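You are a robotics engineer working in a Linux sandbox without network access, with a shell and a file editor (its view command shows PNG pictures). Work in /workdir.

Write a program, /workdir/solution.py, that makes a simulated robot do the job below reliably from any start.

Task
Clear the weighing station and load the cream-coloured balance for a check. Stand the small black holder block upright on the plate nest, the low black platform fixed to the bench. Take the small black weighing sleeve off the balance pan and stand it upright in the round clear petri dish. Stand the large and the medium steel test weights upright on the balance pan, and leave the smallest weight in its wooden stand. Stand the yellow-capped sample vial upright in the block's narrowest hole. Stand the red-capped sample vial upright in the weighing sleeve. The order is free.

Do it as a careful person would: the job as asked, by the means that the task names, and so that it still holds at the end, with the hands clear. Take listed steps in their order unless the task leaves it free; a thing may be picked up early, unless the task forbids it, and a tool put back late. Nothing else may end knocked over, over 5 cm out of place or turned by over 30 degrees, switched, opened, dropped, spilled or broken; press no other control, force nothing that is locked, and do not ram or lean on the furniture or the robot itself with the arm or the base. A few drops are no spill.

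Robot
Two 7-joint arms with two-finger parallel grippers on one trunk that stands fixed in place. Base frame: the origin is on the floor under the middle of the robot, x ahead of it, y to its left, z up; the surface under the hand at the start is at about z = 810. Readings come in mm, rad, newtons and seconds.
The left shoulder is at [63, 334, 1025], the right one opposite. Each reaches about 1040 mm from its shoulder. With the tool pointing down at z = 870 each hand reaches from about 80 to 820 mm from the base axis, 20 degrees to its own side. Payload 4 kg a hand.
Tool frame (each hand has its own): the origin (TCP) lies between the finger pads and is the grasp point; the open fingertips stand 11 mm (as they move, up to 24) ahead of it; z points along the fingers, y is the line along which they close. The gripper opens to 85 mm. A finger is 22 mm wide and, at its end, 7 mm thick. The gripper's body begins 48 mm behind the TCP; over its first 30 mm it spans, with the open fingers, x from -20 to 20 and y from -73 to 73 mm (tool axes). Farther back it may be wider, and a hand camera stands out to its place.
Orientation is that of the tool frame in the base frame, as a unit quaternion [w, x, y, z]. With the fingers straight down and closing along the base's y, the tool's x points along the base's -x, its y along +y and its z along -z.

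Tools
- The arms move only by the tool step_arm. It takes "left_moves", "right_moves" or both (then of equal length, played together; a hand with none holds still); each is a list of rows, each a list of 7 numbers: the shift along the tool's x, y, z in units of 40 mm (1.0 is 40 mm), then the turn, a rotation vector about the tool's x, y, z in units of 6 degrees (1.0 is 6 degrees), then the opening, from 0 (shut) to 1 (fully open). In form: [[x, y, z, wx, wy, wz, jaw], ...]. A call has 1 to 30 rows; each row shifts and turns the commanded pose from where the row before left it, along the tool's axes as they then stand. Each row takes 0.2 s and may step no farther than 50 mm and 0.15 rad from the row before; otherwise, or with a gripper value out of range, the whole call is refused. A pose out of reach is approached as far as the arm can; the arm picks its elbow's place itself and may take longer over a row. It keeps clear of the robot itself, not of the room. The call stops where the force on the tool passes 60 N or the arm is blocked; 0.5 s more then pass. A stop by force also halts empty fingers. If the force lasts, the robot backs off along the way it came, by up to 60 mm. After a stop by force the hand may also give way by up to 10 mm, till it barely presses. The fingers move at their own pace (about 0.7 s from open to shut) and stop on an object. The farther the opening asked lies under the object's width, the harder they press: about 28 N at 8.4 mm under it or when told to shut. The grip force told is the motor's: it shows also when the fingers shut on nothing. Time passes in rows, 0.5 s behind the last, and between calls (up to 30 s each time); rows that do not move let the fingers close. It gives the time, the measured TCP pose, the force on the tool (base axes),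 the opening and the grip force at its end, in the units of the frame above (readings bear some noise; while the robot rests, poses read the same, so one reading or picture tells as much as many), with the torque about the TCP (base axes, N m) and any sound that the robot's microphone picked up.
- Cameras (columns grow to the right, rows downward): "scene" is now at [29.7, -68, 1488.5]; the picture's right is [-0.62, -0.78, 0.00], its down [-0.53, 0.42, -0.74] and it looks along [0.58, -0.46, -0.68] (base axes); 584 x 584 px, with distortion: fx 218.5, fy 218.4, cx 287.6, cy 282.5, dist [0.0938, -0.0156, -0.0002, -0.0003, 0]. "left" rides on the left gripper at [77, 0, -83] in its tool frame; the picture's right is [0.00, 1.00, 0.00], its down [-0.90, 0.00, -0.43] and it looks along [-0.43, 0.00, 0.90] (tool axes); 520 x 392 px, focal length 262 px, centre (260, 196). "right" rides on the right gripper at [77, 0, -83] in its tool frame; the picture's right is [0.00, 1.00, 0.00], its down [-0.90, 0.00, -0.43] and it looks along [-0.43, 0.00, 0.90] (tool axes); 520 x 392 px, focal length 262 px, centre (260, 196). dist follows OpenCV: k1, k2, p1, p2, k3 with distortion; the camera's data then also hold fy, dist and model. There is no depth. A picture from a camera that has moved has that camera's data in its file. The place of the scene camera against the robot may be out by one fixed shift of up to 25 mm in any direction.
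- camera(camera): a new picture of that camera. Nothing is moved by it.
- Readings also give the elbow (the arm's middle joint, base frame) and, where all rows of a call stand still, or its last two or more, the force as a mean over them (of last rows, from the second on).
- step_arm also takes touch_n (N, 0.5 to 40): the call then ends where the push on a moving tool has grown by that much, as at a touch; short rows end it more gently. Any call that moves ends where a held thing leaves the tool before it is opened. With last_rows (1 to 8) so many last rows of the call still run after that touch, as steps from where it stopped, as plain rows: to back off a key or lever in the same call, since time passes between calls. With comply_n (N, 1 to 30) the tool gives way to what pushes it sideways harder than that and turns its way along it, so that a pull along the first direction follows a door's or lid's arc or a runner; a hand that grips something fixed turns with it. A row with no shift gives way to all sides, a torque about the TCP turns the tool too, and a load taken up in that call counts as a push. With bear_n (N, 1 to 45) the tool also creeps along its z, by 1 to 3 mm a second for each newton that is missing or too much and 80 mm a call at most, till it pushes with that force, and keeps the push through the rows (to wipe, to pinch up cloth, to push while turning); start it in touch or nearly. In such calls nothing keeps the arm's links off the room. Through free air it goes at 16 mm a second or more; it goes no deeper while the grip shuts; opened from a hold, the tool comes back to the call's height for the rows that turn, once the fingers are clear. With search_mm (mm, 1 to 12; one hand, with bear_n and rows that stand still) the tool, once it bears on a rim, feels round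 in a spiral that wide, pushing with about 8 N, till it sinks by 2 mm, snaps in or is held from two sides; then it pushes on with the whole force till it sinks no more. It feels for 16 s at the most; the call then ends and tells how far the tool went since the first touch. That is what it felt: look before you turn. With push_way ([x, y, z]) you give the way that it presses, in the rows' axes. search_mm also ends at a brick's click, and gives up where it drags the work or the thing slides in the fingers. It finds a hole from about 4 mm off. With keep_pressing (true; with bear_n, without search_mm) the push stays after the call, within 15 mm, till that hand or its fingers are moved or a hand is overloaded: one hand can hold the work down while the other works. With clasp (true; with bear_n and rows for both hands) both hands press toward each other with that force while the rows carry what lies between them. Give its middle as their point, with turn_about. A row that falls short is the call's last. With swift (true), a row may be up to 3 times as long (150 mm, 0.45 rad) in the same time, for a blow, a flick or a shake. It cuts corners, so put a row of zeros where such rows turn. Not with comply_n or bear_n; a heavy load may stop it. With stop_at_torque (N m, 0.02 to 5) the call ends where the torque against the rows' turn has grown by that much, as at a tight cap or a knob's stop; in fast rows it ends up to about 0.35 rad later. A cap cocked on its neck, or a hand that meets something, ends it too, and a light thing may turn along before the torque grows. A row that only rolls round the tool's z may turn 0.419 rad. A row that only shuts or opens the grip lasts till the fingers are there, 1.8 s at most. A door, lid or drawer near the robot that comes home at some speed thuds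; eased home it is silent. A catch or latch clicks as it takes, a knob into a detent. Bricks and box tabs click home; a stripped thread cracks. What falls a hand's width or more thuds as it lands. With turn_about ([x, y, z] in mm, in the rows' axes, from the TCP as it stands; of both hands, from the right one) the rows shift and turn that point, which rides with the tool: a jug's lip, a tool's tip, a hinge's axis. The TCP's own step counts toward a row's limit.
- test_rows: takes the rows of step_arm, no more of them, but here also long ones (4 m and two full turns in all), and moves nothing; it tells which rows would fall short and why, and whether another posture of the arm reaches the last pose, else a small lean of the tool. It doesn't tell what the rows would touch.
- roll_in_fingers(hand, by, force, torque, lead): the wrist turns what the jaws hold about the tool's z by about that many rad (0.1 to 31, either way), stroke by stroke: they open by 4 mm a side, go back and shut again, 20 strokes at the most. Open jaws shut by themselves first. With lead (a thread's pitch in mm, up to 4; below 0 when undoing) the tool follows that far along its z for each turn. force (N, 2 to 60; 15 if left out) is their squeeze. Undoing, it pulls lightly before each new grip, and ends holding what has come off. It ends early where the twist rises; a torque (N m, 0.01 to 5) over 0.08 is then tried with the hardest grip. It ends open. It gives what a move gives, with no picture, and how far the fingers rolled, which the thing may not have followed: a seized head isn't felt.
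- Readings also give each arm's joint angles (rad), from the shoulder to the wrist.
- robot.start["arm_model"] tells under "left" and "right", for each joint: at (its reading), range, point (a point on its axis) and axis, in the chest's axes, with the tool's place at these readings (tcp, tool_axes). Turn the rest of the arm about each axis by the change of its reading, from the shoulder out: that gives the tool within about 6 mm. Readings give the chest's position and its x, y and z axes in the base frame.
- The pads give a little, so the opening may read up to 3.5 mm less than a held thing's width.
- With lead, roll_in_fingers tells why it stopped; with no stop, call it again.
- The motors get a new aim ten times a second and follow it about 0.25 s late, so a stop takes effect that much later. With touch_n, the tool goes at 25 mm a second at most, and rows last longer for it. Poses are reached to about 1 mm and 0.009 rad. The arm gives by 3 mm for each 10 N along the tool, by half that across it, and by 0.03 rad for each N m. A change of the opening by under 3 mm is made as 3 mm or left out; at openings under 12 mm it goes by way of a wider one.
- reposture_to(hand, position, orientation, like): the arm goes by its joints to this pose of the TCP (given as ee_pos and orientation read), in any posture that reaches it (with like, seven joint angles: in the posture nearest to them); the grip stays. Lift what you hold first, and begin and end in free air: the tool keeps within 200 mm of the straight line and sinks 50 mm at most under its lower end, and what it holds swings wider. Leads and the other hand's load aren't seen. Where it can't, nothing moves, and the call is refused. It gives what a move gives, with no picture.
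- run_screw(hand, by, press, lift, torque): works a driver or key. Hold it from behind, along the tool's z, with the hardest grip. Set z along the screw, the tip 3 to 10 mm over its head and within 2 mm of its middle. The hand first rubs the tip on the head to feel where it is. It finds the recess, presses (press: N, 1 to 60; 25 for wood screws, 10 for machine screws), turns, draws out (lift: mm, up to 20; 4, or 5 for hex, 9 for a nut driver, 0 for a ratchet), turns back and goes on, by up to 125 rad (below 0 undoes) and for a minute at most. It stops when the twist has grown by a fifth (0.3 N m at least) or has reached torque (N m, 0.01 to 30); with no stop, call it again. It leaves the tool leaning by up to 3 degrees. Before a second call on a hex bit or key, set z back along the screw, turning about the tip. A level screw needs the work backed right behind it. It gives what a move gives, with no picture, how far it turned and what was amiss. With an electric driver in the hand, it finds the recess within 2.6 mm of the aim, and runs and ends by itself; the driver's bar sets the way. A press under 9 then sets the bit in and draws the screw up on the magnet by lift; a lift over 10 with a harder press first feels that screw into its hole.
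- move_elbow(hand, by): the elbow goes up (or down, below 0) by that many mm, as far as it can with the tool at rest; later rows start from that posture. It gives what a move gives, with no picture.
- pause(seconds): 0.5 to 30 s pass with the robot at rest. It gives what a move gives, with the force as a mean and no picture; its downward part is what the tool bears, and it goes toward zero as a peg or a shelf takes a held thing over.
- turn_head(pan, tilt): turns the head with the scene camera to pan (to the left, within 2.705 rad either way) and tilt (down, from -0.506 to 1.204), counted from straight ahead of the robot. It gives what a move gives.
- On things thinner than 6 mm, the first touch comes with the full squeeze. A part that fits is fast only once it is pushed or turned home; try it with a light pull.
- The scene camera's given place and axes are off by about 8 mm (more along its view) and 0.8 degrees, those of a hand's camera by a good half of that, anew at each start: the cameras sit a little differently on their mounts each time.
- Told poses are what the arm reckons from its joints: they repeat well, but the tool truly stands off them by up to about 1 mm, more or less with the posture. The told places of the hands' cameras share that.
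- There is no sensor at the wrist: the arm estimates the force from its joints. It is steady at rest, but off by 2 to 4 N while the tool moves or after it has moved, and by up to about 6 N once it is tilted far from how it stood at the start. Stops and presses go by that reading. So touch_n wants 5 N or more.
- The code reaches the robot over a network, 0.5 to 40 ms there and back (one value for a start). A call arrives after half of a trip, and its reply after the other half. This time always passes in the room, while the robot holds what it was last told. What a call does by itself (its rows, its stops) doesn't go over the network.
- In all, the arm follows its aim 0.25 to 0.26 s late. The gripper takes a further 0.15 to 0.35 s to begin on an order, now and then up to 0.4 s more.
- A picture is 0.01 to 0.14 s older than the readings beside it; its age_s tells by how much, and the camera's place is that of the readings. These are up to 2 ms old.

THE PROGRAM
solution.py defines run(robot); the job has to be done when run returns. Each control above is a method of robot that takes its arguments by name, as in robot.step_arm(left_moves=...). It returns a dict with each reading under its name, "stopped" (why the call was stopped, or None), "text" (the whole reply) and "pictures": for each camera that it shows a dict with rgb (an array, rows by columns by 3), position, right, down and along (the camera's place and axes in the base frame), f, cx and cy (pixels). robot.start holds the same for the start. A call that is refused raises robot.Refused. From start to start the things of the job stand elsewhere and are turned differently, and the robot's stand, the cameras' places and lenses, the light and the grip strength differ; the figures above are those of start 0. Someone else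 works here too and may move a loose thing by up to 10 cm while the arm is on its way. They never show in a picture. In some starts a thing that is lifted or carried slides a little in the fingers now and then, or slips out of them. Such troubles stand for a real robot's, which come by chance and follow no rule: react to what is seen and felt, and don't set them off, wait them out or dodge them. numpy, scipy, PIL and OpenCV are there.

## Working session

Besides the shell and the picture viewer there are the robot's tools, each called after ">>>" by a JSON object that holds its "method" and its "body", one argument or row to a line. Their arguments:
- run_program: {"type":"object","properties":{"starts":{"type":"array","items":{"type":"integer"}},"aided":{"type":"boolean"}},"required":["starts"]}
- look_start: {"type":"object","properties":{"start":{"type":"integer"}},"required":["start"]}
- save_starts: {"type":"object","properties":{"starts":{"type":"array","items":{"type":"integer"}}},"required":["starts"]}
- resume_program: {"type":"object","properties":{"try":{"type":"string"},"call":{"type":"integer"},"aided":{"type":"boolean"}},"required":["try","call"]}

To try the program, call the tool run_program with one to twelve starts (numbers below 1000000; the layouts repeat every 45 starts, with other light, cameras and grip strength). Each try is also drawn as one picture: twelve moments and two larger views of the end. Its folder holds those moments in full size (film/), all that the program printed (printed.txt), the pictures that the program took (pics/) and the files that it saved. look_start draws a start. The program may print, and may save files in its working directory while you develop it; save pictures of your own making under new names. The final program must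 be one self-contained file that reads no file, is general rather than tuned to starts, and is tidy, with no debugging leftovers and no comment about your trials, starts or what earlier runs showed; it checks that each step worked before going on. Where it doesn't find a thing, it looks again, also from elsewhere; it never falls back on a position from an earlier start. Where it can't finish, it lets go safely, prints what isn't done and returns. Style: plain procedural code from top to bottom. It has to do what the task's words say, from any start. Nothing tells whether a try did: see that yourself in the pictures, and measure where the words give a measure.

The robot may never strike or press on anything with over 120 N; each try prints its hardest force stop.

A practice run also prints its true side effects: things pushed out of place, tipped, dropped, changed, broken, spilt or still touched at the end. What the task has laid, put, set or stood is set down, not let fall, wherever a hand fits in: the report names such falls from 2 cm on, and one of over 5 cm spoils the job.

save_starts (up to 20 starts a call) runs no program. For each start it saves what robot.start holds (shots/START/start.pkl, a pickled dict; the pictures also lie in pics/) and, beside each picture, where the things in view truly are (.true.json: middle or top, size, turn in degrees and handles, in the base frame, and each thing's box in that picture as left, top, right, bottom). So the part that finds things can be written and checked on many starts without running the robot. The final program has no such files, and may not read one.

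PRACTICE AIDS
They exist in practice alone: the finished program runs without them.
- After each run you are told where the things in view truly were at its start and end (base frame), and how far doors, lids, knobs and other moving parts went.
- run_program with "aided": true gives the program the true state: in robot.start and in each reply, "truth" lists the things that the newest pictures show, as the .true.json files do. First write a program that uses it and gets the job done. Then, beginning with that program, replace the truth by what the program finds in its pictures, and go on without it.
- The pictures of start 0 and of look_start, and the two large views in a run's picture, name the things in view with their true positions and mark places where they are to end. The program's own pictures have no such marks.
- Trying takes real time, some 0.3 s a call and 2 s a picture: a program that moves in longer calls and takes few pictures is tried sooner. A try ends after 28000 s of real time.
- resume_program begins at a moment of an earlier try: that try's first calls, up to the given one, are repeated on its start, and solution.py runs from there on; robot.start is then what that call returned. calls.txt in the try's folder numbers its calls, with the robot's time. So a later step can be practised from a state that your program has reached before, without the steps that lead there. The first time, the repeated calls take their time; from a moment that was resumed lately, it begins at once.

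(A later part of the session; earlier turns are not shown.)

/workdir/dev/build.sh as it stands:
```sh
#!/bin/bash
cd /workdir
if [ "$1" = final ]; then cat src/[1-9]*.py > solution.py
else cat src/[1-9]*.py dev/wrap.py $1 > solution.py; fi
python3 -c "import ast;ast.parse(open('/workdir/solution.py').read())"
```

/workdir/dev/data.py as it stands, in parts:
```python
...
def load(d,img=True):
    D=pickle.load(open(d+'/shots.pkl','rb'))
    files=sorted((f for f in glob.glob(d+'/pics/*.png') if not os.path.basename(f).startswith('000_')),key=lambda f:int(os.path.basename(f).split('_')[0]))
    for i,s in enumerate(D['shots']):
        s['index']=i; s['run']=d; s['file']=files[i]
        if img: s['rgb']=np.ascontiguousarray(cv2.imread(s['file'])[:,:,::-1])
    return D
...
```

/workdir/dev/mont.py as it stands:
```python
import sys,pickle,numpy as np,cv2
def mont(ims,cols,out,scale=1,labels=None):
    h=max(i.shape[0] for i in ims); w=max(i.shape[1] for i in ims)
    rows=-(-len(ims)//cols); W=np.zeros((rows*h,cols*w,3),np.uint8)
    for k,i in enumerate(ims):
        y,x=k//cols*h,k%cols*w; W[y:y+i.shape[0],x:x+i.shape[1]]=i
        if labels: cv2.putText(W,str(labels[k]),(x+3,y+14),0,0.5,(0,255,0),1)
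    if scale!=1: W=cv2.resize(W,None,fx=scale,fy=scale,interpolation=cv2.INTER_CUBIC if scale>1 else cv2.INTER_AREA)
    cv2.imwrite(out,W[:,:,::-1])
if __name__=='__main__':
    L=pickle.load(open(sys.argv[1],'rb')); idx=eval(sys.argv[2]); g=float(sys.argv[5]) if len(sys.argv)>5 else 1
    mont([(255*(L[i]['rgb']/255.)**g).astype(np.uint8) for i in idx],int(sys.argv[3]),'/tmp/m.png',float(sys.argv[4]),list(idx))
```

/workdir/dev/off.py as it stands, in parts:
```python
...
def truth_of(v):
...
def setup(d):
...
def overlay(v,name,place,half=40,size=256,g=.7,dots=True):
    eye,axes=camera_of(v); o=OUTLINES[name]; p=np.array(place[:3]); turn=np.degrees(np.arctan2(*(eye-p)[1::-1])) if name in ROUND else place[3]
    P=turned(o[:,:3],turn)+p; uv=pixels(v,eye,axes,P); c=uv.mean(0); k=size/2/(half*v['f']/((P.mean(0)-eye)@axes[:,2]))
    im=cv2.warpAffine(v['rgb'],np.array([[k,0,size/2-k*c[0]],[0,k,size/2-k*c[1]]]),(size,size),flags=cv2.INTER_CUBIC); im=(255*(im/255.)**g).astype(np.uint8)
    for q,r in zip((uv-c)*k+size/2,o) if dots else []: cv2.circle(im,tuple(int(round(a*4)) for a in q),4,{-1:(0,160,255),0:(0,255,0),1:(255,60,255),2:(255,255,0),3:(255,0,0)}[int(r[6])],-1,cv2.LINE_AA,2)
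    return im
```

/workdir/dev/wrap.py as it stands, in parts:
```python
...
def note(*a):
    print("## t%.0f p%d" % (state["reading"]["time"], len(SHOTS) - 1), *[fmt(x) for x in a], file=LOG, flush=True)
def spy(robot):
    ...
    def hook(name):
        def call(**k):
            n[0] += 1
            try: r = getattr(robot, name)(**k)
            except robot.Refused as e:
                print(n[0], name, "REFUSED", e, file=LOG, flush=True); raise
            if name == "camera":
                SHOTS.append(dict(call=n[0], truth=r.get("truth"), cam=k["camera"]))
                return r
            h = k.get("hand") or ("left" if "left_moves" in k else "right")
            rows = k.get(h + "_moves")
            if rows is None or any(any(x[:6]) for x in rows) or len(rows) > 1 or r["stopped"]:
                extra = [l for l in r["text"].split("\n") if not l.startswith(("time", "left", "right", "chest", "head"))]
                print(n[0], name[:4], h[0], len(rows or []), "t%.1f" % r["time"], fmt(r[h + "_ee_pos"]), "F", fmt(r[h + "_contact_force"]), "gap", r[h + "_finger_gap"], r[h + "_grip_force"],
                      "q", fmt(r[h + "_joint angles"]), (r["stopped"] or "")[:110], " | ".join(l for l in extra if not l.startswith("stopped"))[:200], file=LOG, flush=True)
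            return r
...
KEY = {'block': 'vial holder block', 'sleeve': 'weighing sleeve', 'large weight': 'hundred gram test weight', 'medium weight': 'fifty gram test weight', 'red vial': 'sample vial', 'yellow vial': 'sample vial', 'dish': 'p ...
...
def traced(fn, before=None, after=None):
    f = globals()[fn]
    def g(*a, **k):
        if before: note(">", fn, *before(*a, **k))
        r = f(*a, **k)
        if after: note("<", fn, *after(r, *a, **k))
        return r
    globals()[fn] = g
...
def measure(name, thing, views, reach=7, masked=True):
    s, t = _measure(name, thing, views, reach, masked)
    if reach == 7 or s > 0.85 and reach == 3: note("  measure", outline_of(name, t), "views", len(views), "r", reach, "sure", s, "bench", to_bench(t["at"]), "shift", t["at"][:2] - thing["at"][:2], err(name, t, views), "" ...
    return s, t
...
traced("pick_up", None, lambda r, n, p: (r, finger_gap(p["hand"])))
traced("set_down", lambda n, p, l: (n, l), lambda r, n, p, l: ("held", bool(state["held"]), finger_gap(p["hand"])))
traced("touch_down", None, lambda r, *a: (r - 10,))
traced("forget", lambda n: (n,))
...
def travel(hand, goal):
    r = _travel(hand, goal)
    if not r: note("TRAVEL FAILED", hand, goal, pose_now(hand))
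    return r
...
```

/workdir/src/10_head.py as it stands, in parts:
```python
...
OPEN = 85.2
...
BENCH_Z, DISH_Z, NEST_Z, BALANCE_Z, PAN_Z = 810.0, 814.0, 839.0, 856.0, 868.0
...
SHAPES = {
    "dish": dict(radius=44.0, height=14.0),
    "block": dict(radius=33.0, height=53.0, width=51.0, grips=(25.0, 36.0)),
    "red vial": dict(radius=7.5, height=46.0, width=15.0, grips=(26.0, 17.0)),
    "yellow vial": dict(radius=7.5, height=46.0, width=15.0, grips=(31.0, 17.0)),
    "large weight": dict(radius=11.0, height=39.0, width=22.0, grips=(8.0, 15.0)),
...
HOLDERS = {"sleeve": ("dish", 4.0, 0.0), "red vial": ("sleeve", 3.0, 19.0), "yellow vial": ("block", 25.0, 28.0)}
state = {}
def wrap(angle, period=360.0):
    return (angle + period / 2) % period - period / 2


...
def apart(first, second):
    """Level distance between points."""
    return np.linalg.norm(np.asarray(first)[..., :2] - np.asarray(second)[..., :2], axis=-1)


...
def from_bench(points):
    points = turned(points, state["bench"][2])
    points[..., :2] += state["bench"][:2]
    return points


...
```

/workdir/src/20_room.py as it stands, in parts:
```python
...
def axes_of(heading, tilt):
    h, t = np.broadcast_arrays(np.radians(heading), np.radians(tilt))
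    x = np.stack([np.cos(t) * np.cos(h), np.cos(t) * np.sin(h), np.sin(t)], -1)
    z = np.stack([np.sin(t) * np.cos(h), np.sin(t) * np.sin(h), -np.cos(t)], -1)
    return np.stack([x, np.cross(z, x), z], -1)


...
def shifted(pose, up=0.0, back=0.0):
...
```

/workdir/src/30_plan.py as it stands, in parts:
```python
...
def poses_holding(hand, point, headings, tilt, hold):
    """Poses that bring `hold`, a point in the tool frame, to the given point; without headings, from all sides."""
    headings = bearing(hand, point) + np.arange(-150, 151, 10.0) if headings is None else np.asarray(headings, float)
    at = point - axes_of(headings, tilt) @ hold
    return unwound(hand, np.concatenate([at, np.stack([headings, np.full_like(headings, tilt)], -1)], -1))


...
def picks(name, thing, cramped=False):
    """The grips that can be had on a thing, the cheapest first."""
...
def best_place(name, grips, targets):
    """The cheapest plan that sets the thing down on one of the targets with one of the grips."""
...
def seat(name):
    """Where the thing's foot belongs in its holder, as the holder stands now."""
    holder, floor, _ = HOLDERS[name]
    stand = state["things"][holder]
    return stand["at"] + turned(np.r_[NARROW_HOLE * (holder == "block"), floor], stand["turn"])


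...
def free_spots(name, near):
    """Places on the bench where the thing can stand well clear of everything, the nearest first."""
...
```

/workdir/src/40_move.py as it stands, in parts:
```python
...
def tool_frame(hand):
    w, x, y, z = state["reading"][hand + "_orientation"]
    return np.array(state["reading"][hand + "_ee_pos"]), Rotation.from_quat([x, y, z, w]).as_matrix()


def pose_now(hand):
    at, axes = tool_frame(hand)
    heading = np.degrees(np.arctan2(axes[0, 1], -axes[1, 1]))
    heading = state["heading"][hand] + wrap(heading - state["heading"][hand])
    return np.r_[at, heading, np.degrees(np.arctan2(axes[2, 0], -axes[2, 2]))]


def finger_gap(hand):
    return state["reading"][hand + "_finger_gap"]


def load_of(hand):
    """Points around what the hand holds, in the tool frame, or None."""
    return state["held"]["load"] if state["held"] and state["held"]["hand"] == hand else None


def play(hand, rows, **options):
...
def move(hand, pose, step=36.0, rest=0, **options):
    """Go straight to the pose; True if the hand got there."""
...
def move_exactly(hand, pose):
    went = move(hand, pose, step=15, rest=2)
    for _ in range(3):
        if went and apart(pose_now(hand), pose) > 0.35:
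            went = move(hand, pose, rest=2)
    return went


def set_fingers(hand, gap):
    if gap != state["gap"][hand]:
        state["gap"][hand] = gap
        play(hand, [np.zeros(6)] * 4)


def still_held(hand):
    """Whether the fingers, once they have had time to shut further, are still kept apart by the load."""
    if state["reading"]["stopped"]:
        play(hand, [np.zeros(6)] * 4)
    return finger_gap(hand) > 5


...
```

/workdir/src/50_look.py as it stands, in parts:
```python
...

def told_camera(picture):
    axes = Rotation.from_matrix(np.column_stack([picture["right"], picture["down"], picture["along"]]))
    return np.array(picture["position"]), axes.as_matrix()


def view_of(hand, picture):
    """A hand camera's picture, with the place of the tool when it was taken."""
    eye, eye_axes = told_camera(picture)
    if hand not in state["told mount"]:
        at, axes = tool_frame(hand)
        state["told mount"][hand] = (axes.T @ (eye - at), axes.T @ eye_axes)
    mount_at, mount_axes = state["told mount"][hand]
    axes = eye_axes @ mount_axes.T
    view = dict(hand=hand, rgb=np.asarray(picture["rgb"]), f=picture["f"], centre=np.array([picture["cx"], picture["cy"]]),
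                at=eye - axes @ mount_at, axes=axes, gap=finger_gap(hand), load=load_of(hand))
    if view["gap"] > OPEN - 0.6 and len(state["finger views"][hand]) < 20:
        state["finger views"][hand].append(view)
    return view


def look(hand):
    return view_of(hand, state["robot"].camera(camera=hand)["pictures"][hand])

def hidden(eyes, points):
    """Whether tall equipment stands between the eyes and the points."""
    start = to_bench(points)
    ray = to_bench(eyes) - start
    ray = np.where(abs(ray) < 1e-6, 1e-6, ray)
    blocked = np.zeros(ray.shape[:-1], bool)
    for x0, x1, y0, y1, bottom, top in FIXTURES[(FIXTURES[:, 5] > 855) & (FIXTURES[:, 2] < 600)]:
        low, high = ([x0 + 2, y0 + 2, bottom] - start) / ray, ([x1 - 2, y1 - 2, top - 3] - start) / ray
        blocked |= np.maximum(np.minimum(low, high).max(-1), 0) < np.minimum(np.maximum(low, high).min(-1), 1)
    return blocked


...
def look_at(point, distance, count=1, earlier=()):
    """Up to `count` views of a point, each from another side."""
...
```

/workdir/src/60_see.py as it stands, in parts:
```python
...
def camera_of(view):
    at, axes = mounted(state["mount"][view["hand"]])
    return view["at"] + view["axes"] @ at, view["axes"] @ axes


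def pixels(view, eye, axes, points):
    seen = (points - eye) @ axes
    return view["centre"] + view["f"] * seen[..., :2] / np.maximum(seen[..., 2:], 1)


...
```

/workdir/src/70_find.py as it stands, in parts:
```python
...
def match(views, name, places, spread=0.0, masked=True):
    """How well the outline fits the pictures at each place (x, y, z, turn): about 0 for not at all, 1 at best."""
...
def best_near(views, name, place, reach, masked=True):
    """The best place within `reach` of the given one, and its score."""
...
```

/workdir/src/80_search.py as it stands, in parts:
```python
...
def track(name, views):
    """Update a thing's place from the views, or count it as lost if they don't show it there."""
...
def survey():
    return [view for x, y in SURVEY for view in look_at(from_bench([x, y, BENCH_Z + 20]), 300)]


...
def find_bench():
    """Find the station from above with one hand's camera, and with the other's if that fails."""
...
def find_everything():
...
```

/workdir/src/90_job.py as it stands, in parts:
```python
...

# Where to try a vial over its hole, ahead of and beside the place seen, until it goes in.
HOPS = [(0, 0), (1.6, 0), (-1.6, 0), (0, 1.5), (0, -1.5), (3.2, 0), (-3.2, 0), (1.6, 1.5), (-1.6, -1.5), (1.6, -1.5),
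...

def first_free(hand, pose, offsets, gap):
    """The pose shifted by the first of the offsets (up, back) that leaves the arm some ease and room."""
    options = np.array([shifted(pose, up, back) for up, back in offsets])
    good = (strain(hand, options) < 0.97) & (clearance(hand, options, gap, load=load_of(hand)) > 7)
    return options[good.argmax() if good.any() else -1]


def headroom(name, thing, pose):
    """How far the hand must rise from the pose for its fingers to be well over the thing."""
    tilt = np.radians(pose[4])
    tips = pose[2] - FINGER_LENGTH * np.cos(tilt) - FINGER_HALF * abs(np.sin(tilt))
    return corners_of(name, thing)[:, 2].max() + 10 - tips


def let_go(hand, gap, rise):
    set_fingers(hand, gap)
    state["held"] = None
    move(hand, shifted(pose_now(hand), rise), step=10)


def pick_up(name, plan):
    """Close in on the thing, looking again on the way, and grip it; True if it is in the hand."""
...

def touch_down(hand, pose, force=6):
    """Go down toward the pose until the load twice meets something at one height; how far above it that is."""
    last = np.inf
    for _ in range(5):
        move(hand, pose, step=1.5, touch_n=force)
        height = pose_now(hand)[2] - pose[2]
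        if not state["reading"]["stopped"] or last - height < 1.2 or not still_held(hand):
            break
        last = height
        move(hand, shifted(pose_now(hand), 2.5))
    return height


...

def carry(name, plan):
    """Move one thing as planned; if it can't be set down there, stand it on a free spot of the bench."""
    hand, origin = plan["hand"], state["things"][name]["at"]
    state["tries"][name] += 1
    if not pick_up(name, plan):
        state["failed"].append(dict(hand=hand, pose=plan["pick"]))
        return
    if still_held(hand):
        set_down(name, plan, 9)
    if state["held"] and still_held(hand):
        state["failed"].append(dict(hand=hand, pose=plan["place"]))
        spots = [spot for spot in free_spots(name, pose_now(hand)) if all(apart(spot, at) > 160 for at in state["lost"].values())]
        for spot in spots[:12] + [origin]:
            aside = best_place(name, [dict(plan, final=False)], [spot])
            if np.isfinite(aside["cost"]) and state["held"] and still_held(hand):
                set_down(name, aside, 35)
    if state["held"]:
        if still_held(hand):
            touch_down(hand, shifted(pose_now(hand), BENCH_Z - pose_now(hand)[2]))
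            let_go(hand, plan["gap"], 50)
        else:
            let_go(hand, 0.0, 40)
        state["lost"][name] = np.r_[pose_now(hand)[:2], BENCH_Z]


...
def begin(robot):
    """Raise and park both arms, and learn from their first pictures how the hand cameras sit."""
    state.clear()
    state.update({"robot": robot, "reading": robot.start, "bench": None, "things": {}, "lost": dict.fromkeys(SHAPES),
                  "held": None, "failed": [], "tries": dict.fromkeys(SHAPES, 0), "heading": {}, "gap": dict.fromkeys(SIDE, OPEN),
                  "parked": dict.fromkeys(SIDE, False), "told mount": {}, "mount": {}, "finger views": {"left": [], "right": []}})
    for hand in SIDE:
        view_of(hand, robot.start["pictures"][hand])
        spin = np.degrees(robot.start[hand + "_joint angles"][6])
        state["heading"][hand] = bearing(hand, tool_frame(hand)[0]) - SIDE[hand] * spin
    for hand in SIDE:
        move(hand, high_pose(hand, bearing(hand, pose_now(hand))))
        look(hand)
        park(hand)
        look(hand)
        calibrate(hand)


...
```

```bash
cd /workdir; cat > /tmp/a.py <<'E'
import sys,re,pickle,json,numpy as np
np.set_printoptions(suppress=True,precision=1,linewidth=200)
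for s in (1,6,15,23):
    d=f'/workdir/runs/010_start{s}'; D=pickle.load(open(d+'/shots.pkl','rb')); L={}
    for l in open(d+'/log.txt'):
        m=re.match(r'(\d+) \w+ ([lr]) (\d+) t\S+ (\[[^]]*\])',l)
        if m: L[int(m[1])]=(m[2],np.array(json.loads(m[4])),int(m[3]))
    for h in 'lr':
        E=np.array([np.r_[v['at']-L[v['call']-1][1],v['axes'].T@(v['at']-L[v['call']-1][1])] for v in D['shots'] if v['call']-1 in L and L[v['call']-1][0]==h==v['hand'][0]])
        print(s,h,len(E),'mean',E.mean(0),'sd',E.std(0))
E
python3 /tmp/a.py; python3 - <<'E'
import pickle,numpy as np
from scipy.spatial.transform import Rotation
np.set_printoptions(suppress=True,precision=2,linewidth=200)
for s in (1,6,15,23,0,2):
    st=pickle.load(open(f'/workdir/shots/{s}/start.pkl','rb'))
    for h in ('left','right'):
        w,x,y,z=st[h+'_orientation']; R=Rotation.from_quat([x,y,z,w]).as_matrix(); p=st['pictures'][h]
        print(s,h,st[h+'_orientation'],R.T@(np.array(p['position'])-st[h+'_ee_pos']),R.T@np.array(p['along']),R.T@np.array(p['right']),p['f'],p['cx'],p['cy'])
E
```

```text
1 l 34 mean [ 0.6  2.2 -0.1  0.3 -2.3  0.2] sd [0.8 0.5 0.2 0.8 0.4 0.3]
1 r 41 mean [-0.4 -0.2 -0.3 -0.5  0.1  0.1] sd [0.2 0.2 0.2 0.2 0.3 0.2]
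6 l 46 mean [ 0.7 -1.9 -0.1 -0.4  2.  -0.1] sd [0.5 0.5 0.2 0.4 0.3 0.3]
6 r 5 mean [ 0.2  0.8  0.3  1.  -0.4  0.2] sd [0.4 0.6 0.3 0.3 0.2 0.2]
15 l 26 mean [-0.3  1.9  0.1 -0.5 -1.8 -0.6] sd [0.5 0.3 0.2 0.5 0.3 0.4]
15 r 37 mean [-0.2 -0.5 -0.2 -0.4  0.4  0. ] sd [0.2 0.3 0.2 0.2 0.2 0.2]
23 l 23 mean [-1.1  2.  -0.8 -2.3  0.8 -0.5] sd [0.7 0.6 0.5 0.4 0.7 0.4]
23 r 119 mean [ 0.3 -1.   0.1  0.7  0.8  0.2] sd [0.4 0.3 0.2 0.3 0.3 0.2]
1 left [-0.001, 0.0, 1.0, 0.001] [ 76.56   1.26 -81.84] [-0.43  0.    0.9 ] [-0.  1. -0.] 261.6 260.0 196.0
1 right [0.001, 0.001, 1.0, 0.001] [ 77.33  -0.09 -83.86] [-0.43 -0.    0.9 ] [-0.  1.  0.] 261.6 260.0 196.0
6 left [0.0, 0.0, 1.0, 0.0] [ 76.6  -1.1 -82.1] [-0.43  0.    0.9 ] [-0.  1. -0.] 261.6 260.0 196.0
6 right [-0.001, 0.001, 1.0, 0.0] [ 76.47   0.35 -83.65] [-0.43 -0.    0.9 ] [0. 1. 0.] 261.6 260.0 196.0
15 left [0.001, 0.0, 1.0, -0.001] [ 76.74   0.84 -82.06] [-0.43  0.    0.9 ] [ 0.  1. -0.] 261.6 260.0 196.0
15 right [0.001, 0.0, 1.0, 0.0] [ 77.33  -0.4  -83.55] [-0.43  0.    0.9 ] [0. 1. 0.] 261.6 260.0 196.0
23 left [0.0, 0.0, 1.0, 0.0] [ 78.1   0.3 -81.9] [-0.43  0.    0.9 ] [ 0.  1. -0.] 261.6 260.0 196.0
23 right [0.0, 0.0, 1.0, 0.001] [ 76.5   -0.53 -83.9 ] [-0.43  0.    0.9 ] [0. 1. 0.] 261.6 260.0 196.0
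0 left [0.0, 0.0, 1.0, 0.0] [ 77.7   0.5 -81.7] [-0.43 -0.    0.9 ] [0. 1. 0.] 261.6 260.0 196.0
0 right [0.0, 0.0, 1.0, 0.0] [ 76.8  -0.4 -83.7] [-0.43 -0.    0.9 ] [0. 1. 0.] 261.6 260.0 196.0
2 left [0.0, 0.0, 1.0, 0.0] [ 76.4  -1.  -82.4] [-0.43 -0.    0.9 ] [-0.  1. -0.] 261.6 260.0 196.0
2 right [0.0, 0.0, 1.0, 0.0] [ 76.9   0.1 -83.5] [-0.43  0.    0.9 ] [-0.  1. -0.] 261.6 260.0 196.0
```

```bash
cd /workdir; cat > /tmp/a.py <<'E'
exec(open('/workdir/dev/off.py').read())
V=setup('/workdir/runs/010_start15')
ims=[]
for i in (33,41):
    v=V[i]; t=truth_of(v)['sleeve']; p,s=best_near([v],'sleeve',t[:4],7); print(s)
    ims+= [(255*(v['rgb']/255.)**.6).astype(np.uint8)[:,64:456], overlay(v,'sleeve',p,30,392,.6)]
mont(ims,4,'/tmp/m.png')
E
python3 /tmp/a.py
```

```text
0.3352725874633334
0.44161427786516777
```

View /tmp/m.png

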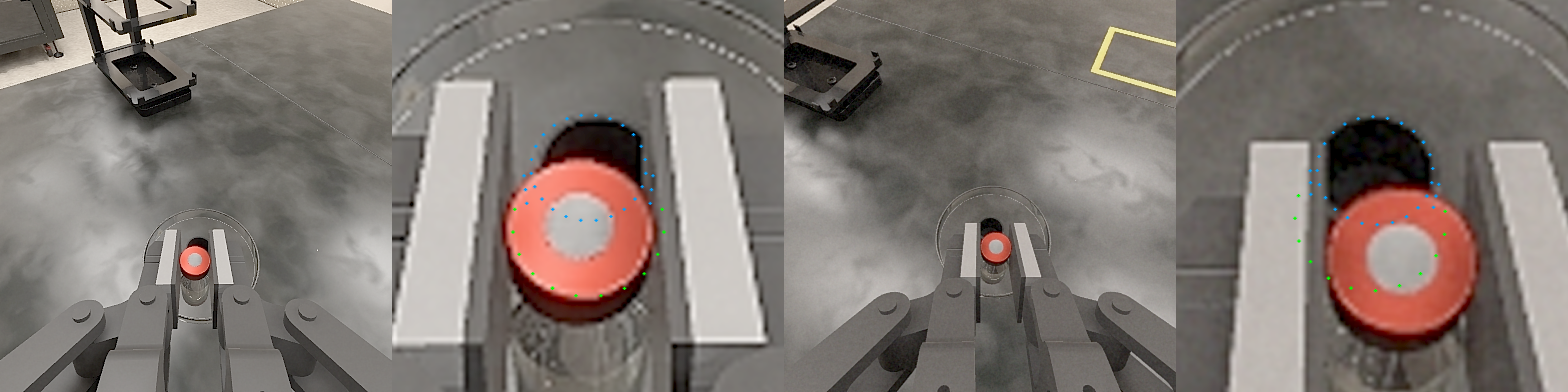

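```bash
cd /workdir; python3 - <<'E'
p='/workdir/src/50_look.py'; s=open(p).read()
a=s.index('def told_camera'); b=s.index('def hidden')
s=s[:a]+'''def view_of(hand, picture):
    """A hand camera's picture, with the place of the resting tool when it was taken."""
    at, axes = tool_frame(hand)
    view = dict(hand=hand, rgb=np.asarray(picture["rgb"]), f=picture["f"], centre=np.array([picture["cx"], picture["cy"]]),
                at=at, axes=axes, gap=finger_gap(hand), load=load_of(hand))
    if view["gap"] > OPEN - 0.6 and len(state["finger views"][hand]) < 20:
        state["finger views"][hand].append(view)
    return view


def look(hand):
    state["reading"] = state["robot"].pause(seconds=0.5)
    return view_of(hand, state["robot"].camera(camera=hand)["pictures"][hand])


'''+s[b:]
open(p,'w').write(s)

p='/workdir/src/90_job.py'; s=open(p).read()
s=s.replace(', "told mount": {}','')
a=s.index('# Where to try a vial'); b=s.index('def first_free')
s=s[:a]+s[b:]
a=s.index('def touch_down'); b=s.index('def carry')
s=s[:a]+'''def touch_down(hand, level, force=6):
    """Go down toward the level until the load twice meets something at one height."""
    goal, last = shifted(pose_now(hand), level - pose_now(hand)[2]), np.inf
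    for _ in range(5):
        move(hand, goal, step=1.5, touch_n=force)
        height = pose_now(hand)[2]
        if not state["reading"]["stopped"] or last - height < 1.2 or not still_held(hand):
            return
        last = height
        move(hand, shifted(pose_now(hand), 2.5))


def stir_in(hand, rim):
    """Sink a vial slowly on a small helix, so that it slips off the hole's chamfer; True if it went in."""
    if not (move(hand, shifted(rim, 12), step=1.5, touch_n=6) and move_exactly(hand, shifted(rim, 12))):
        return False
    angles = np.radians(60 * np.arange(60))
    path = rim[:3] + np.column_stack([1.6 * np.cos(angles), 1.6 * np.sin(angles), np.linspace(12, -4.5, 60)])
    path[-1, :2] = rim[:2]
    at, axes = tool_frame(hand)
    return play(hand, [np.r_[step @ axes / 40, 0, 0, 0] for step in np.diff([at, *path], axis=0)], touch_n=6)


def aim_at_holder(name, plan):
    """Look at the holder and at a vial in the fingers, and correct the plan; False if the holder is gone."""
    view = look(plan["hand"])
    if not (still_held(plan["hand"]) and track(HOLDERS[name][0], [view])):
        return False
    if "vial" in name:
        vial = dict(at=view["at"] + view["axes"] @ plan["place_hold"], turn=0.0, lying=False)
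        sureness, vial = measure(name, vial, [view], masked=False)
        if sureness > 1:
            plan["place_hold"] = (vial["at"] - view["at"]) @ view["axes"]
    plan["target"] = seat(name)
    return True


def bring_over(name, plan, depth):
    """Bring the load over its target; the pose at which it should rest there, or None."""
    hand, place = plan["hand"], plan["place"]
    if plan["final"] and name in HOLDERS:
        offsets = [(depth + up, share * (15 + 1.3 * place[4])) for share in (1, 0.7, 0.4) for up in (28, 50, 75)]
        if not (travel(hand, first_free(hand, place, offsets, finger_gap(hand))) and aim_at_holder(name, plan)):
            return None
    place = poses_holding(hand, plan["target"], [place[3]], plan["place_tilt"], plan["place_hold"])[0]
    over = first_free(hand, place, [(depth + 28, 0), (depth + 16, 0)], finger_gap(hand))
    return place if travel(hand, over) and move_exactly(hand, over) and still_held(hand) else None


def lower_load(name, plan):
    """Lower the load onto its target, a vial into its hole; True once it rests there."""
    hand, depth = plan["hand"], HOLDERS[name][2] if plan["final"] and name in HOLDERS else 0
    for ahead in (0, 0, 1.8, -1.8):
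        place = bring_over(name, plan, depth)
        if place is None:
            return False
        if not depth or stir_in(hand, shifted(place, depth, ahead)):
            touch_down(hand, place[2] - 10)
            if depth and pose_now(hand)[2] > place[2] + 5:
                touch_down(hand, place[2] - 10, 12)
            if not depth or pose_now(hand)[2] < place[2] + 14:
                return still_held(hand)
        elif still_held(hand):
            slid = pose_now(hand)[2] - place[2] - depth - 0.4
            plan["place_hold"] = plan["place_hold"] - np.array([0, 0, slid]) @ tool_frame(hand)[1]
        if not (still_held(hand) and move(hand, shifted(pose_now(hand), 20), step=4)):
            return False
    return False


def set_down(name, plan):
    """Carry the load to the plan's target, let go once it rests there, and see that it stands."""
    hand = plan["hand"]
    if lower_load(name, plan):
        thing = dict(at=plan["target"], turn=state["held"]["turn"] + plan["place"][3], lying=plan["lying"])
        let_go(hand, plan["gap"], max(headroom(name, thing, pose_now(hand)), 10))
        state["things"][name] = thing
        views = [look(hand)]
        track(name, views)
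        if plan["final"] and name in ("sleeve", "yellow vial"):
            track(HOLDERS[name][0], views)


'''+s[b:]
s=s.replace('set_down(name, plan, 9)','set_down(name, plan)').replace('set_down(name, aside, 35)','set_down(name, aside)')
s=s.replace('touch_down(hand, shifted(pose_now(hand), BENCH_Z - pose_now(hand)[2]))','touch_down(hand, BENCH_Z)')
open(p,'w').write(s)

p='/workdir/dev/wrap.py'; s=open(p).read()
s=s.replace('''traced("set_down", lambda n, p, l: (n, l), lambda r, n, p, l: ("held", bool(state["held"]), finger_gap(p["hand"])))
traced("touch_down", None, lambda r, *a: (r - 10,))''','''traced("set_down", None, lambda r, n, p: (n, "held", bool(state["held"]), finger_gap(p["hand"])))
traced("touch_down", None, lambda r, h, l, *a: (pose_now(h)[2] - l - 10,))
traced("stir_in", None, lambda r, h, rim: (r, pose_now(h)[2] - rim[2]))''')
s=s.replace('''            h = k.get("hand")''','''            if name == "pause": return r
            h = k.get("hand")''')
open(p,'w').write(s)
E
cat > /tmp/exp.py <<'E'

def _run(robot):
    begin(robot); find_bench(); find_everything(); rng = np.random.default_rng(int(abs(state["bench"][0])))
    spots = from_bench([[x, y, BENCH_Z] for x in (-90, 30, 150, 270) for y in (60, 170, 280, 370)])
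    for name in ("sleeve", "red vial", "yellow vial", "large weight", "medium weight", "block"):
        if name not in state["things"]: continue
        G = [dict(g, place_tilt=g["tilt"] - 90, final=False) for g in picks(name, state["things"][name]) if 54 <= g["tilt"] <= 70]
        if not G: continue
        r, hh = SHAPES[name]["radius"], SHAPES[name]["height"]
        for g in G: g["place_hold"] = g["hold"] + axes_of(0, g["tilt"]).T @ [0, 0, hh / 2] + axes_of(0, g["place_tilt"]).T @ [0, 0, -r - 12]
        free = free_spots(name, from_bench([100, 280, 0])); plan = best_place(name, G, list(free[rng.permutation(min(len(free), 14))[:4]]))
        if not np.isfinite(plan["cost"]) or not pick_up(name, plan): note("skip", name); continue
        h = plan["hand"]
        if not travel(h, shifted(plan["place"], 25)): note("no way", name)
        touch_down(h, plan["place"][2] - 30); set_fingers(h, plan["gap"]); state["held"] = None; move(h, shifted(pose_now(h), 35), step=8)
        v = look(h); t = min([t for t in v["truth"] if t["name"] == KEY[name]], key=lambda t: apart(t.get("centre", t.get("top")), v["at"]))
        note("laid", name, t); p = np.array(t.get("centre", t.get("top")), float)
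        state["things"][name] = dict(at=np.r_[p[:2], BENCH_Z], turn=0, lying=True)
        V = look_at(p, 170, 4); look_at(p, 260, 2)
        del state["things"][name]; state["things"]["red vial" if "red vial" not in state["things"] else name] = dict(at=np.r_[p[:2], BENCH_Z], turn=0, lying=True)
    survey()
E
sed -i 's/^        del state\["things"\]\[name\]; state.*$//' /tmp/exp.py; cp /tmp/exp.py dev/exp_lay.py; dev/build.sh /tmp/exp.py
```

```text
(no output)
```

>>> {"method": "run_program", "body": {
  "starts": [6,23,11],
  "aided": true
}}

```text
start 6: the program ran to its end; ended at 737 s after 437 calls; force stops 0; side effects: vial block tipped; vial cup tipped; weight tipped; weight tipped; sample tipped; sample tipped; picture: runs/015_start6/film.png
truly, at the start (base frame, mm): vial holder block middle [534.0, 745.0, 836.0], turned -68.0 degrees; plate nest top [765.0, 447.0, 839.0], turned 90.0 degrees; weighing sleeve top [296.0, 728.0, 871.0], turned -44.0 degrees; petri dish top [702.0, 758.0, 814.0], turned -87.0 degrees; hundred gram test weight middle [567.0, 349.0, 829.0], turned -58.0 degrees; weighing pan top [303.0, 742.0, 868.0], turned 90.0 degrees; fifty gram test weight middle [444.0, 434.0, 825.0], turned -171.0 degrees; sample vial middle [763.0, 654.0, 833.0], turned 102.0 degrees; holder block narrow hole top [542.0, 762.0, 835.0], turned -68.0 degrees; sample vial middle [418.0, 361.0, 833.0], turned 56.0 degrees; vial cap middle [303.0, 494.0, 946.0], turned -72.0 degrees; vial cap middle [303.0, 514.0, 946.0], turned -76.0 degrees; vial cap middle [303.0, 474.0, 946.0], turned -118.0 degrees; vial cap middle [303.0, 534.0, 946.0], turned -161.0 degrees; vial cap middle [303.0, 454.0, 946.0], turned 142.0 degrees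; vial cap middle [283.0, 474.0, 946.0], turned 83.0 degrees
truly, at the end (base frame, mm): vial holder block middle [544.0, 747.0, 835.0], turned -149.0 degrees; plate nest top [765.0, 447.0, 839.0], turned 90.0 degrees; weighing sleeve top [543.0, 589.0, 822.0], turned -149.0 degrees; petri dish top [702.0, 758.0, 814.0], turned -87.0 degrees; hundred gram test weight middle [445.0, 699.0, 821.0], turned -107.0 degrees; weighing pan top [303.0, 742.0, 868.0], turned 90.0 degrees; fifty gram test weight middle [397.0, 455.0, 819.0], turned 9.0 degrees; sample vial middle [652.0, 549.0, 817.0], turned 29.0 degrees; holder block narrow hole top [554.0, 754.0, 822.0], turned -149.0 degrees; sample vial middle [394.0, 352.0, 817.0], turned -154.0 degrees; vial cap middle [243.0, 534.0, 946.0], turned -24.0 degrees; vial cap middle [263.0, 534.0, 946.0], turned -46.0 degrees; glass vial middle [243.0, 534.0, 926.0], turned -24.0 degrees; vial cap middle [283.0, 534.0, 946.0], turned -75.0 degrees; vial cap middle [243.0, 514.0, 946.0], turned 1.0 degrees; glass vial middle [263.0, 534.0, 926.0], turned -46.0 degrees
truly, parts that move: rear clamp jaw slides from -1 (shut) to 3 (open) mm: -1.1 at the start, -1.1 to -1.1 on the way, -1.1 at the end; balance calibrate key slides from 0 (shut) to 2 (open) mm: -0 at the start, -0 to -0 on the way, -0 at the end; balance power key slides from 0 (shut) to 2 (open) mm: -0 at the start, -0 to -0 on the way, -0 at the end; balance tare key slides from 0 (shut) to 2 (open) mm: -0 at the start, -0 to -0 on the way, -0 at the end; front clamp jaw slides from -1 (shut) to 3 (open) mm: -1.1 at the start, -1.1 to -1.1 on the way, -1.1 at the end; emergency stop slides from 0 (shut) to 6 (open) mm: 0 at the start, 0 to 0 on the way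, 0 at the end; shaker run key slides from 0 (shut) to 2 (open) mm: -0 at the start, -0 to -0 on the way, -0 at the end; shaker heat dial turns from -60 (shut) to 60 (open) degrees: -60 at the start, -60 to -60 on the way, -60 at the end
sim 737 s, cpu 45 s, 87 pictures, tries 0000000

start 23: the program ran to its end; ended at 694 s after 400 calls; force stops 0; side effects: vial block tipped; vial cup tipped; weight tipped; sample tipped; sample tipped; picture: runs/015_start23/film.png
truly, at the start (base frame, mm): vial holder block middle [682.0, -378.0, 836.0], turned 79.0 degrees; plate nest top [346.0, -716.0, 839.0], turned 0.0 degrees; weighing sleeve top [629.0, -242.0, 871.0], turned 6.0 degrees; petri dish top [696.0, -765.0, 814.0], turned 75.0 degrees; hundred gram test weight middle [241.0, -539.0, 829.0], turned -22.0 degrees; weighing pan top [642.0, -253.0, 868.0], turned 0.0 degrees; fifty gram test weight middle [241.0, -167.0, 825.0], turned 134.0 degrees; sample vial middle [460.0, -648.0, 833.0], turned 161.0 degrees; holder block narrow hole top [666.0, -388.0, 835.0], turned 79.0 degrees; sample vial middle [404.0, -416.0, 833.0], turned 0.0 degrees; glass vial middle [337.0, -599.0, 962.0], turned 30.0 degrees; rear clamp jaw middle [337.0, -577.0, 925.0], slid to -1.1 (shut -1.0, open 3.0); vial cap middle [374.0, -193.0, 946.0], turned -53.0 degrees; vial cap middle [354.0, -193.0, 946.0], turned 165.0 degrees; vial cap middle [394.0, -193.0, 946.0], turned -58.0 degrees; vial cap middle [334.0, -193.0, 946.0], turned -30.0 degrees
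truly, at the end (base frame, mm): vial holder block middle [498.0, -695.0, 833.0], turned 57.0 degrees; weighing sleeve top [445.0, -542.0, 822.0], turned -166.0 degrees; petri dish top [696.0, -765.0, 814.0], turned 75.0 degrees; hundred gram test weight middle [250.0, -471.0, 829.0], turned -19.0 degrees; weighing pan top [642.0, -253.0, 868.0], turned 0.0 degrees; fifty gram test weight middle [551.0, -396.0, 819.0], turned 63.0 degrees; sample vial middle [495.0, -495.0, 817.0], turned -70.0 degrees; holder block narrow hole top [488.0, -685.0, 845.0], turned 57.0 degrees; sample vial middle [350.0, -397.0, 817.0], turned -129.0 degrees; vial cap middle [434.0, -193.0, 946.0], turned -114.0 degrees; vial cap middle [434.0, -213.0, 946.0], turned -136.0 degrees; vial cap middle [414.0, -193.0, 946.0], turned -89.0 degrees; vial cap middle [434.0, -233.0, 946.0], turned -165.0 degrees; glass vial middle [434.0, -193.0, 926.0], turned -114.0 degrees; vial cap middle [394.0, -193.0, 946.0], turned -58.0 degrees; glass vial middle [434.0, -213.0, 926.0], turned -136.0 degrees
truly, parts that move: rear clamp jaw slides from -1 (shut) to 3 (open) mm: -1.1 at the start, -1.1 to -1.1 on the way, -1.1 at the end; front clamp jaw slides from -1 (shut) to 3 (open) mm: -1.1 at the start, -1.1 to -1.1 on the way, -1.1 at the end; balance calibrate key slides from 0 (shut) to 2 (open) mm: -0 at the start, -0 to -0 on the way, -0 at the end; emergency stop slides from 0 (shut) to 6 (open) mm: 0 at the start, 0 to 0 on the way, 0 at the end; clamp valve turns from 0 (shut) to 90 (open) degrees: 0 at the start, 0 to 0 on the way, 0 at the end; balance tare key slides from 0 (shut) to 2 (open) mm: -0 at the start, -0 to -0 on the way, -0 at the end; balance power key slides from 0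 (shut) to 2 (open) mm: -0 at the start, -0 to -0 on the way, -0 at the end
sim 694 s, cpu 48 s, 80 pictures, tries 0000000

start 11: the program ran to its end; ended at 724 s after 424 calls; force stops 0; side effects: vial block tipped; vial cup tipped; weight tipped; sample tipped; sample tipped; picture: runs/015_start11/film.png
truly, at the start (base frame, mm): vial holder block middle [617.0, -614.0, 836.0], turned 177.0 degrees; plate nest top [396.0, -716.0, 839.0], turned 0.0 degrees; weighing sleeve top [675.0, -241.0, 871.0], turned 75.0 degrees; petri dish top [707.0, -759.0, 814.0], turned -21.0 degrees; hundred gram test weight middle [248.0, -219.0, 829.0], turned -65.0 degrees; weighing pan top [692.0, -253.0, 868.0], turned 0.0 degrees; fifty gram test weight middle [344.0, -480.0, 825.0], turned 104.0 degrees; sample vial middle [287.0, -759.0, 833.0], turned 172.0 degrees; holder block narrow hole top [629.0, -628.0, 835.0], turned 177.0 degrees; sample vial middle [313.0, -567.0, 833.0], turned -110.0 degrees; vial cap middle [384.0, -193.0, 946.0], turned -30.0 degrees; vial cap middle [404.0, -193.0, 946.0], turned 165.0 degrees; vial cap middle [424.0, -193.0, 946.0], turned -53.0 degrees; glass vial middle [384.0, -193.0, 926.0], turned -30.0 degrees; vial cap middle [444.0, -193.0, 946.0], turned -58.0 degrees; glass vial middle [404.0, -193.0, 926.0], turned 165.0 degrees
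truly, at the end (base frame, mm): vial holder block middle [597.0, -545.0, 835.0], turned 169.0 degrees; weighing sleeve top [497.0, -592.0, 822.0], turned 0.0 degrees; petri dish top [707.0, -759.0, 814.0], turned -21.0 degrees; hundred gram test weight middle [248.0, -219.0, 829.0], turned -65.0 degrees; weighing pan top [692.0, -253.0, 868.0], turned 0.0 degrees; fifty gram test weight middle [300.0, -360.0, 819.0], turned -128.0 degrees; sample vial middle [299.0, -543.0, 817.0], turned 168.0 degrees; holder block narrow hole top [610.0, -546.0, 822.0], turned 169.0 degrees; sample vial middle [402.0, -342.0, 817.0], turned -92.0 degrees; vial cap middle [484.0, -193.0, 946.0], turned -114.0 degrees; vial cap middle [484.0, -213.0, 946.0], turned -136.0 degrees; vial cap middle [464.0, -193.0, 946.0], turned -89.0 degrees; vial cap middle [484.0, -233.0, 946.0], turned -165.0 degrees; vial cap middle [444.0, -193.0, 946.0], turned -58.0 degrees; glass vial middle [484.0, -193.0, 926.0], turned -114.0 degrees; glass vial middle [484.0, -213.0, 926.0], turned -136.0 degrees
truly, parts that move: rear clamp jaw slides from -1 (shut) to 3 (open) mm: -1.1 at the start, -1.1 to -1.1 on the way, -1.1 at the end; front clamp jaw slides from -1 (shut) to 3 (open) mm: -1.1 at the start, -1.1 to -1.1 on the way, -1.1 at the end; clamp valve turns from 0 (shut) to 90 (open) degrees: 0 at the start, 0 to 0 on the way, 0 at the end; air pump switch turns from 0 (shut) to 90 (open) degrees: 0 at the start, 0 to 0 on the way, 0 at the end; emergency stop slides from 0 (shut) to 6 (open) mm: 0 at the start, 0 to 0 on the way, 0 at the end; balance calibrate key slides from 0 (shut) to 2 (open) mm: -0 at the start, -0 to -0 on the way, -0 at the end; balance tare key slides from 0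 (shut) to 2 (open) mm: -0 at the start, -0 to -0 on the way, -0 at the end; balance power key slides from 0 (shut) to 2 (open) mm: -0 at the start, -0 to -0 on the way, -0 at the end
sim 724 s, cpu 46 s, 82 pictures, tries 0000000
```

```bash
cd /workdir; grep -h -E 'laid|skip|no way' runs/015_start*/log.txt | cut -c1-260; cat > dev/lying.py <<'E'
exec(open('/workdir/dev/off.py').read())
import re
def cases():
    """(name, truth dict, views) for each thing laid down"""
    for d in sorted(glob.glob('/workdir/runs/015_start*')):
        V=setup(d)
        for l in open(d+'/log.txt'):
            m=re.match(r'## t\d+ p(\d+) laid (.*?) (\{.*)',l)
            if m:
                i=int(m[1]); t=eval(m[3]); W=V[i:i+7]
                t=min([x for x in W[2]['truth'] if x['name']==t['name']],key=lambda x:apart(x.get('centre',x.get('top')),t.get('centre',t.get('top'))))
                yield d,m[2],t,W,V
def crop(v,p,half=36,size=200,g=.65):
    eye,axes=camera_of(v); c=pixels(v,eye,axes,p); k=size/2/(half*v['f']/((p-eye)@axes[:,2]))
    im=cv2.warpAffine(v['rgb'],np.array([[k,0,size/2-k*c[0]],[0,k,size/2-k*c[1]]]),(size,size),flags=cv2.INTER_CUBIC); return (255*(im/255.)**g).astype(np.uint8)
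if __name__=='__main__':
    R={}
    for d,n,t,W,V in cases():
        p=np.array(t.get('centre',t.get('top')),float)
        R.setdefault(n,[]).extend(crop(W[i],p,50 if n=='block' else 30) for i in (1,2,4))
    mont([im for n in R for im in (R[n]+[np.zeros((200,200,3),np.uint8)]*9)[:9]],9,'/tmp/m.png')
E
python3 dev/lying.py
```

```text
## t237 p27 laid sleeve {'name': 'weighing sleeve', 'top': [497.0, -592.0, 822.0], 'size': [16.0, 16.0], 'yaw': 0.0}
## t320 p36 laid red vial {'name': 'sample vial', 'centre': [402.0, -342.0, 817.0], 'size': [15.0, 15.0, 46.0], 'yaw': -92.0, 'tilt': 90, 'foot_top_z': [810.0, 825.0]}
## t414 p45 laid yellow vial {'name': 'sample vial', 'centre': [299.0, -543.0, 817.0], 'size': [15.0, 15.0, 46.0], 'yaw': 168.0, 'tilt': 90, 'foot_top_z': [807.0, 828.0]}
## t467 p51 skip large weight
## t524 p54 laid medium weight {'name': 'fifty gram test weight', 'centre': [300.0, -360.0, 819.0], 'size': [18.0, 18.0, 30.0], 'yaw': -128.0, 'tilt': 90, 'foot_top_z': [806.0, 831.0]}
## t637 p63 laid block {'name': 'vial holder block', 'centre': [597.0, -545.0, 835.0], 'size': [46.0, 51.0, 53.0], 'yaw': 169.0, 'tilt': 90, 'foot_top_z': [810.0, 861.0]}
## t186 p23 laid sleeve {'name': 'weighing sleeve', 'top': [445.0, -542.0, 822.0], 'size': [16.0, 16.0], 'yaw': -166.0}
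## t274 p32 laid red vial {'name': 'sample vial', 'centre': [350.0, -397.0, 817.0], 'size': [15.0, 15.0, 46.0], 'yaw': -129.0, 'tilt': 90, 'foot_top_z': [807.0, 828.0]}
## t389 p41 laid yellow vial {'name': 'sample vial', 'centre': [495.0, -495.0, 817.0], 'size': [15.0, 15.0, 46.0], 'yaw': -70.0, 'tilt': 90, 'foot_top_z': [809.0, 826.0]}
## t444 p49 skip large weight
## t495 p52 laid medium weight {'name': 'fifty gram test weight', 'centre': [551.0, -396.0, 819.0], 'size': [18.0, 18.0, 30.0], 'yaw': 63.0, 'tilt': 90, 'foot_top_z': [807.0, 831.0]}
## t588 p61 laid block {'name': 'vial holder block', 'centre': [498.0, -695.0, 833.0], 'size': [46.0, 51.0, 53.0], 'yaw': 57.0, 'tilt': 90, 'foot_top_z': [810.0, 856.0]}
## t176 p23 laid sleeve {'name': 'weighing sleeve', 'top': [543.0, 589.0, 822.0], 'size': [16.0, 16.0], 'yaw': -149.0}
## t262 p32 laid red vial {'name': 'sample vial', 'centre': [394.0, 352.0, 817.0], 'size': [15.0, 15.0, 46.0], 'yaw': -154.0, 'tilt': 90, 'foot_top_z': [807.0, 827.0]}
## t377 p41 laid yellow vial {'name': 'sample vial', 'centre': [652.0, 549.0, 817.0], 'size': [15.0, 15.0, 46.0], 'yaw': 29.0, 'tilt': 90, 'foot_top_z': [809.0, 826.0]}
## t442 p50 laid large weight {'name': 'hundred gram test weight', 'centre': [445.0, 699.0, 821.0], 'size': [22.0, 22.0, 39.0], 'yaw': -107.0, 'tilt': 90, 'foot_top_z': [807.0, 835.0]}
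## t535 p59 laid medium weight {'name': 'fifty gram test weight', 'centre': [397.0, 455.0, 819.0], 'size': [18.0, 18.0, 30.0], 'yaw': 9.0, 'tilt': 90, 'foot_top_z': [809.0, 829.0]}
## t639 p68 laid block {'name': 'vial holder block', 'centre': [544.0, 747.0, 835.0], 'size': [46.0, 51.0, 53.0], 'yaw': -149.0, 'tilt': 90, 'foot_top_z': [810.0, 861.0]}
```

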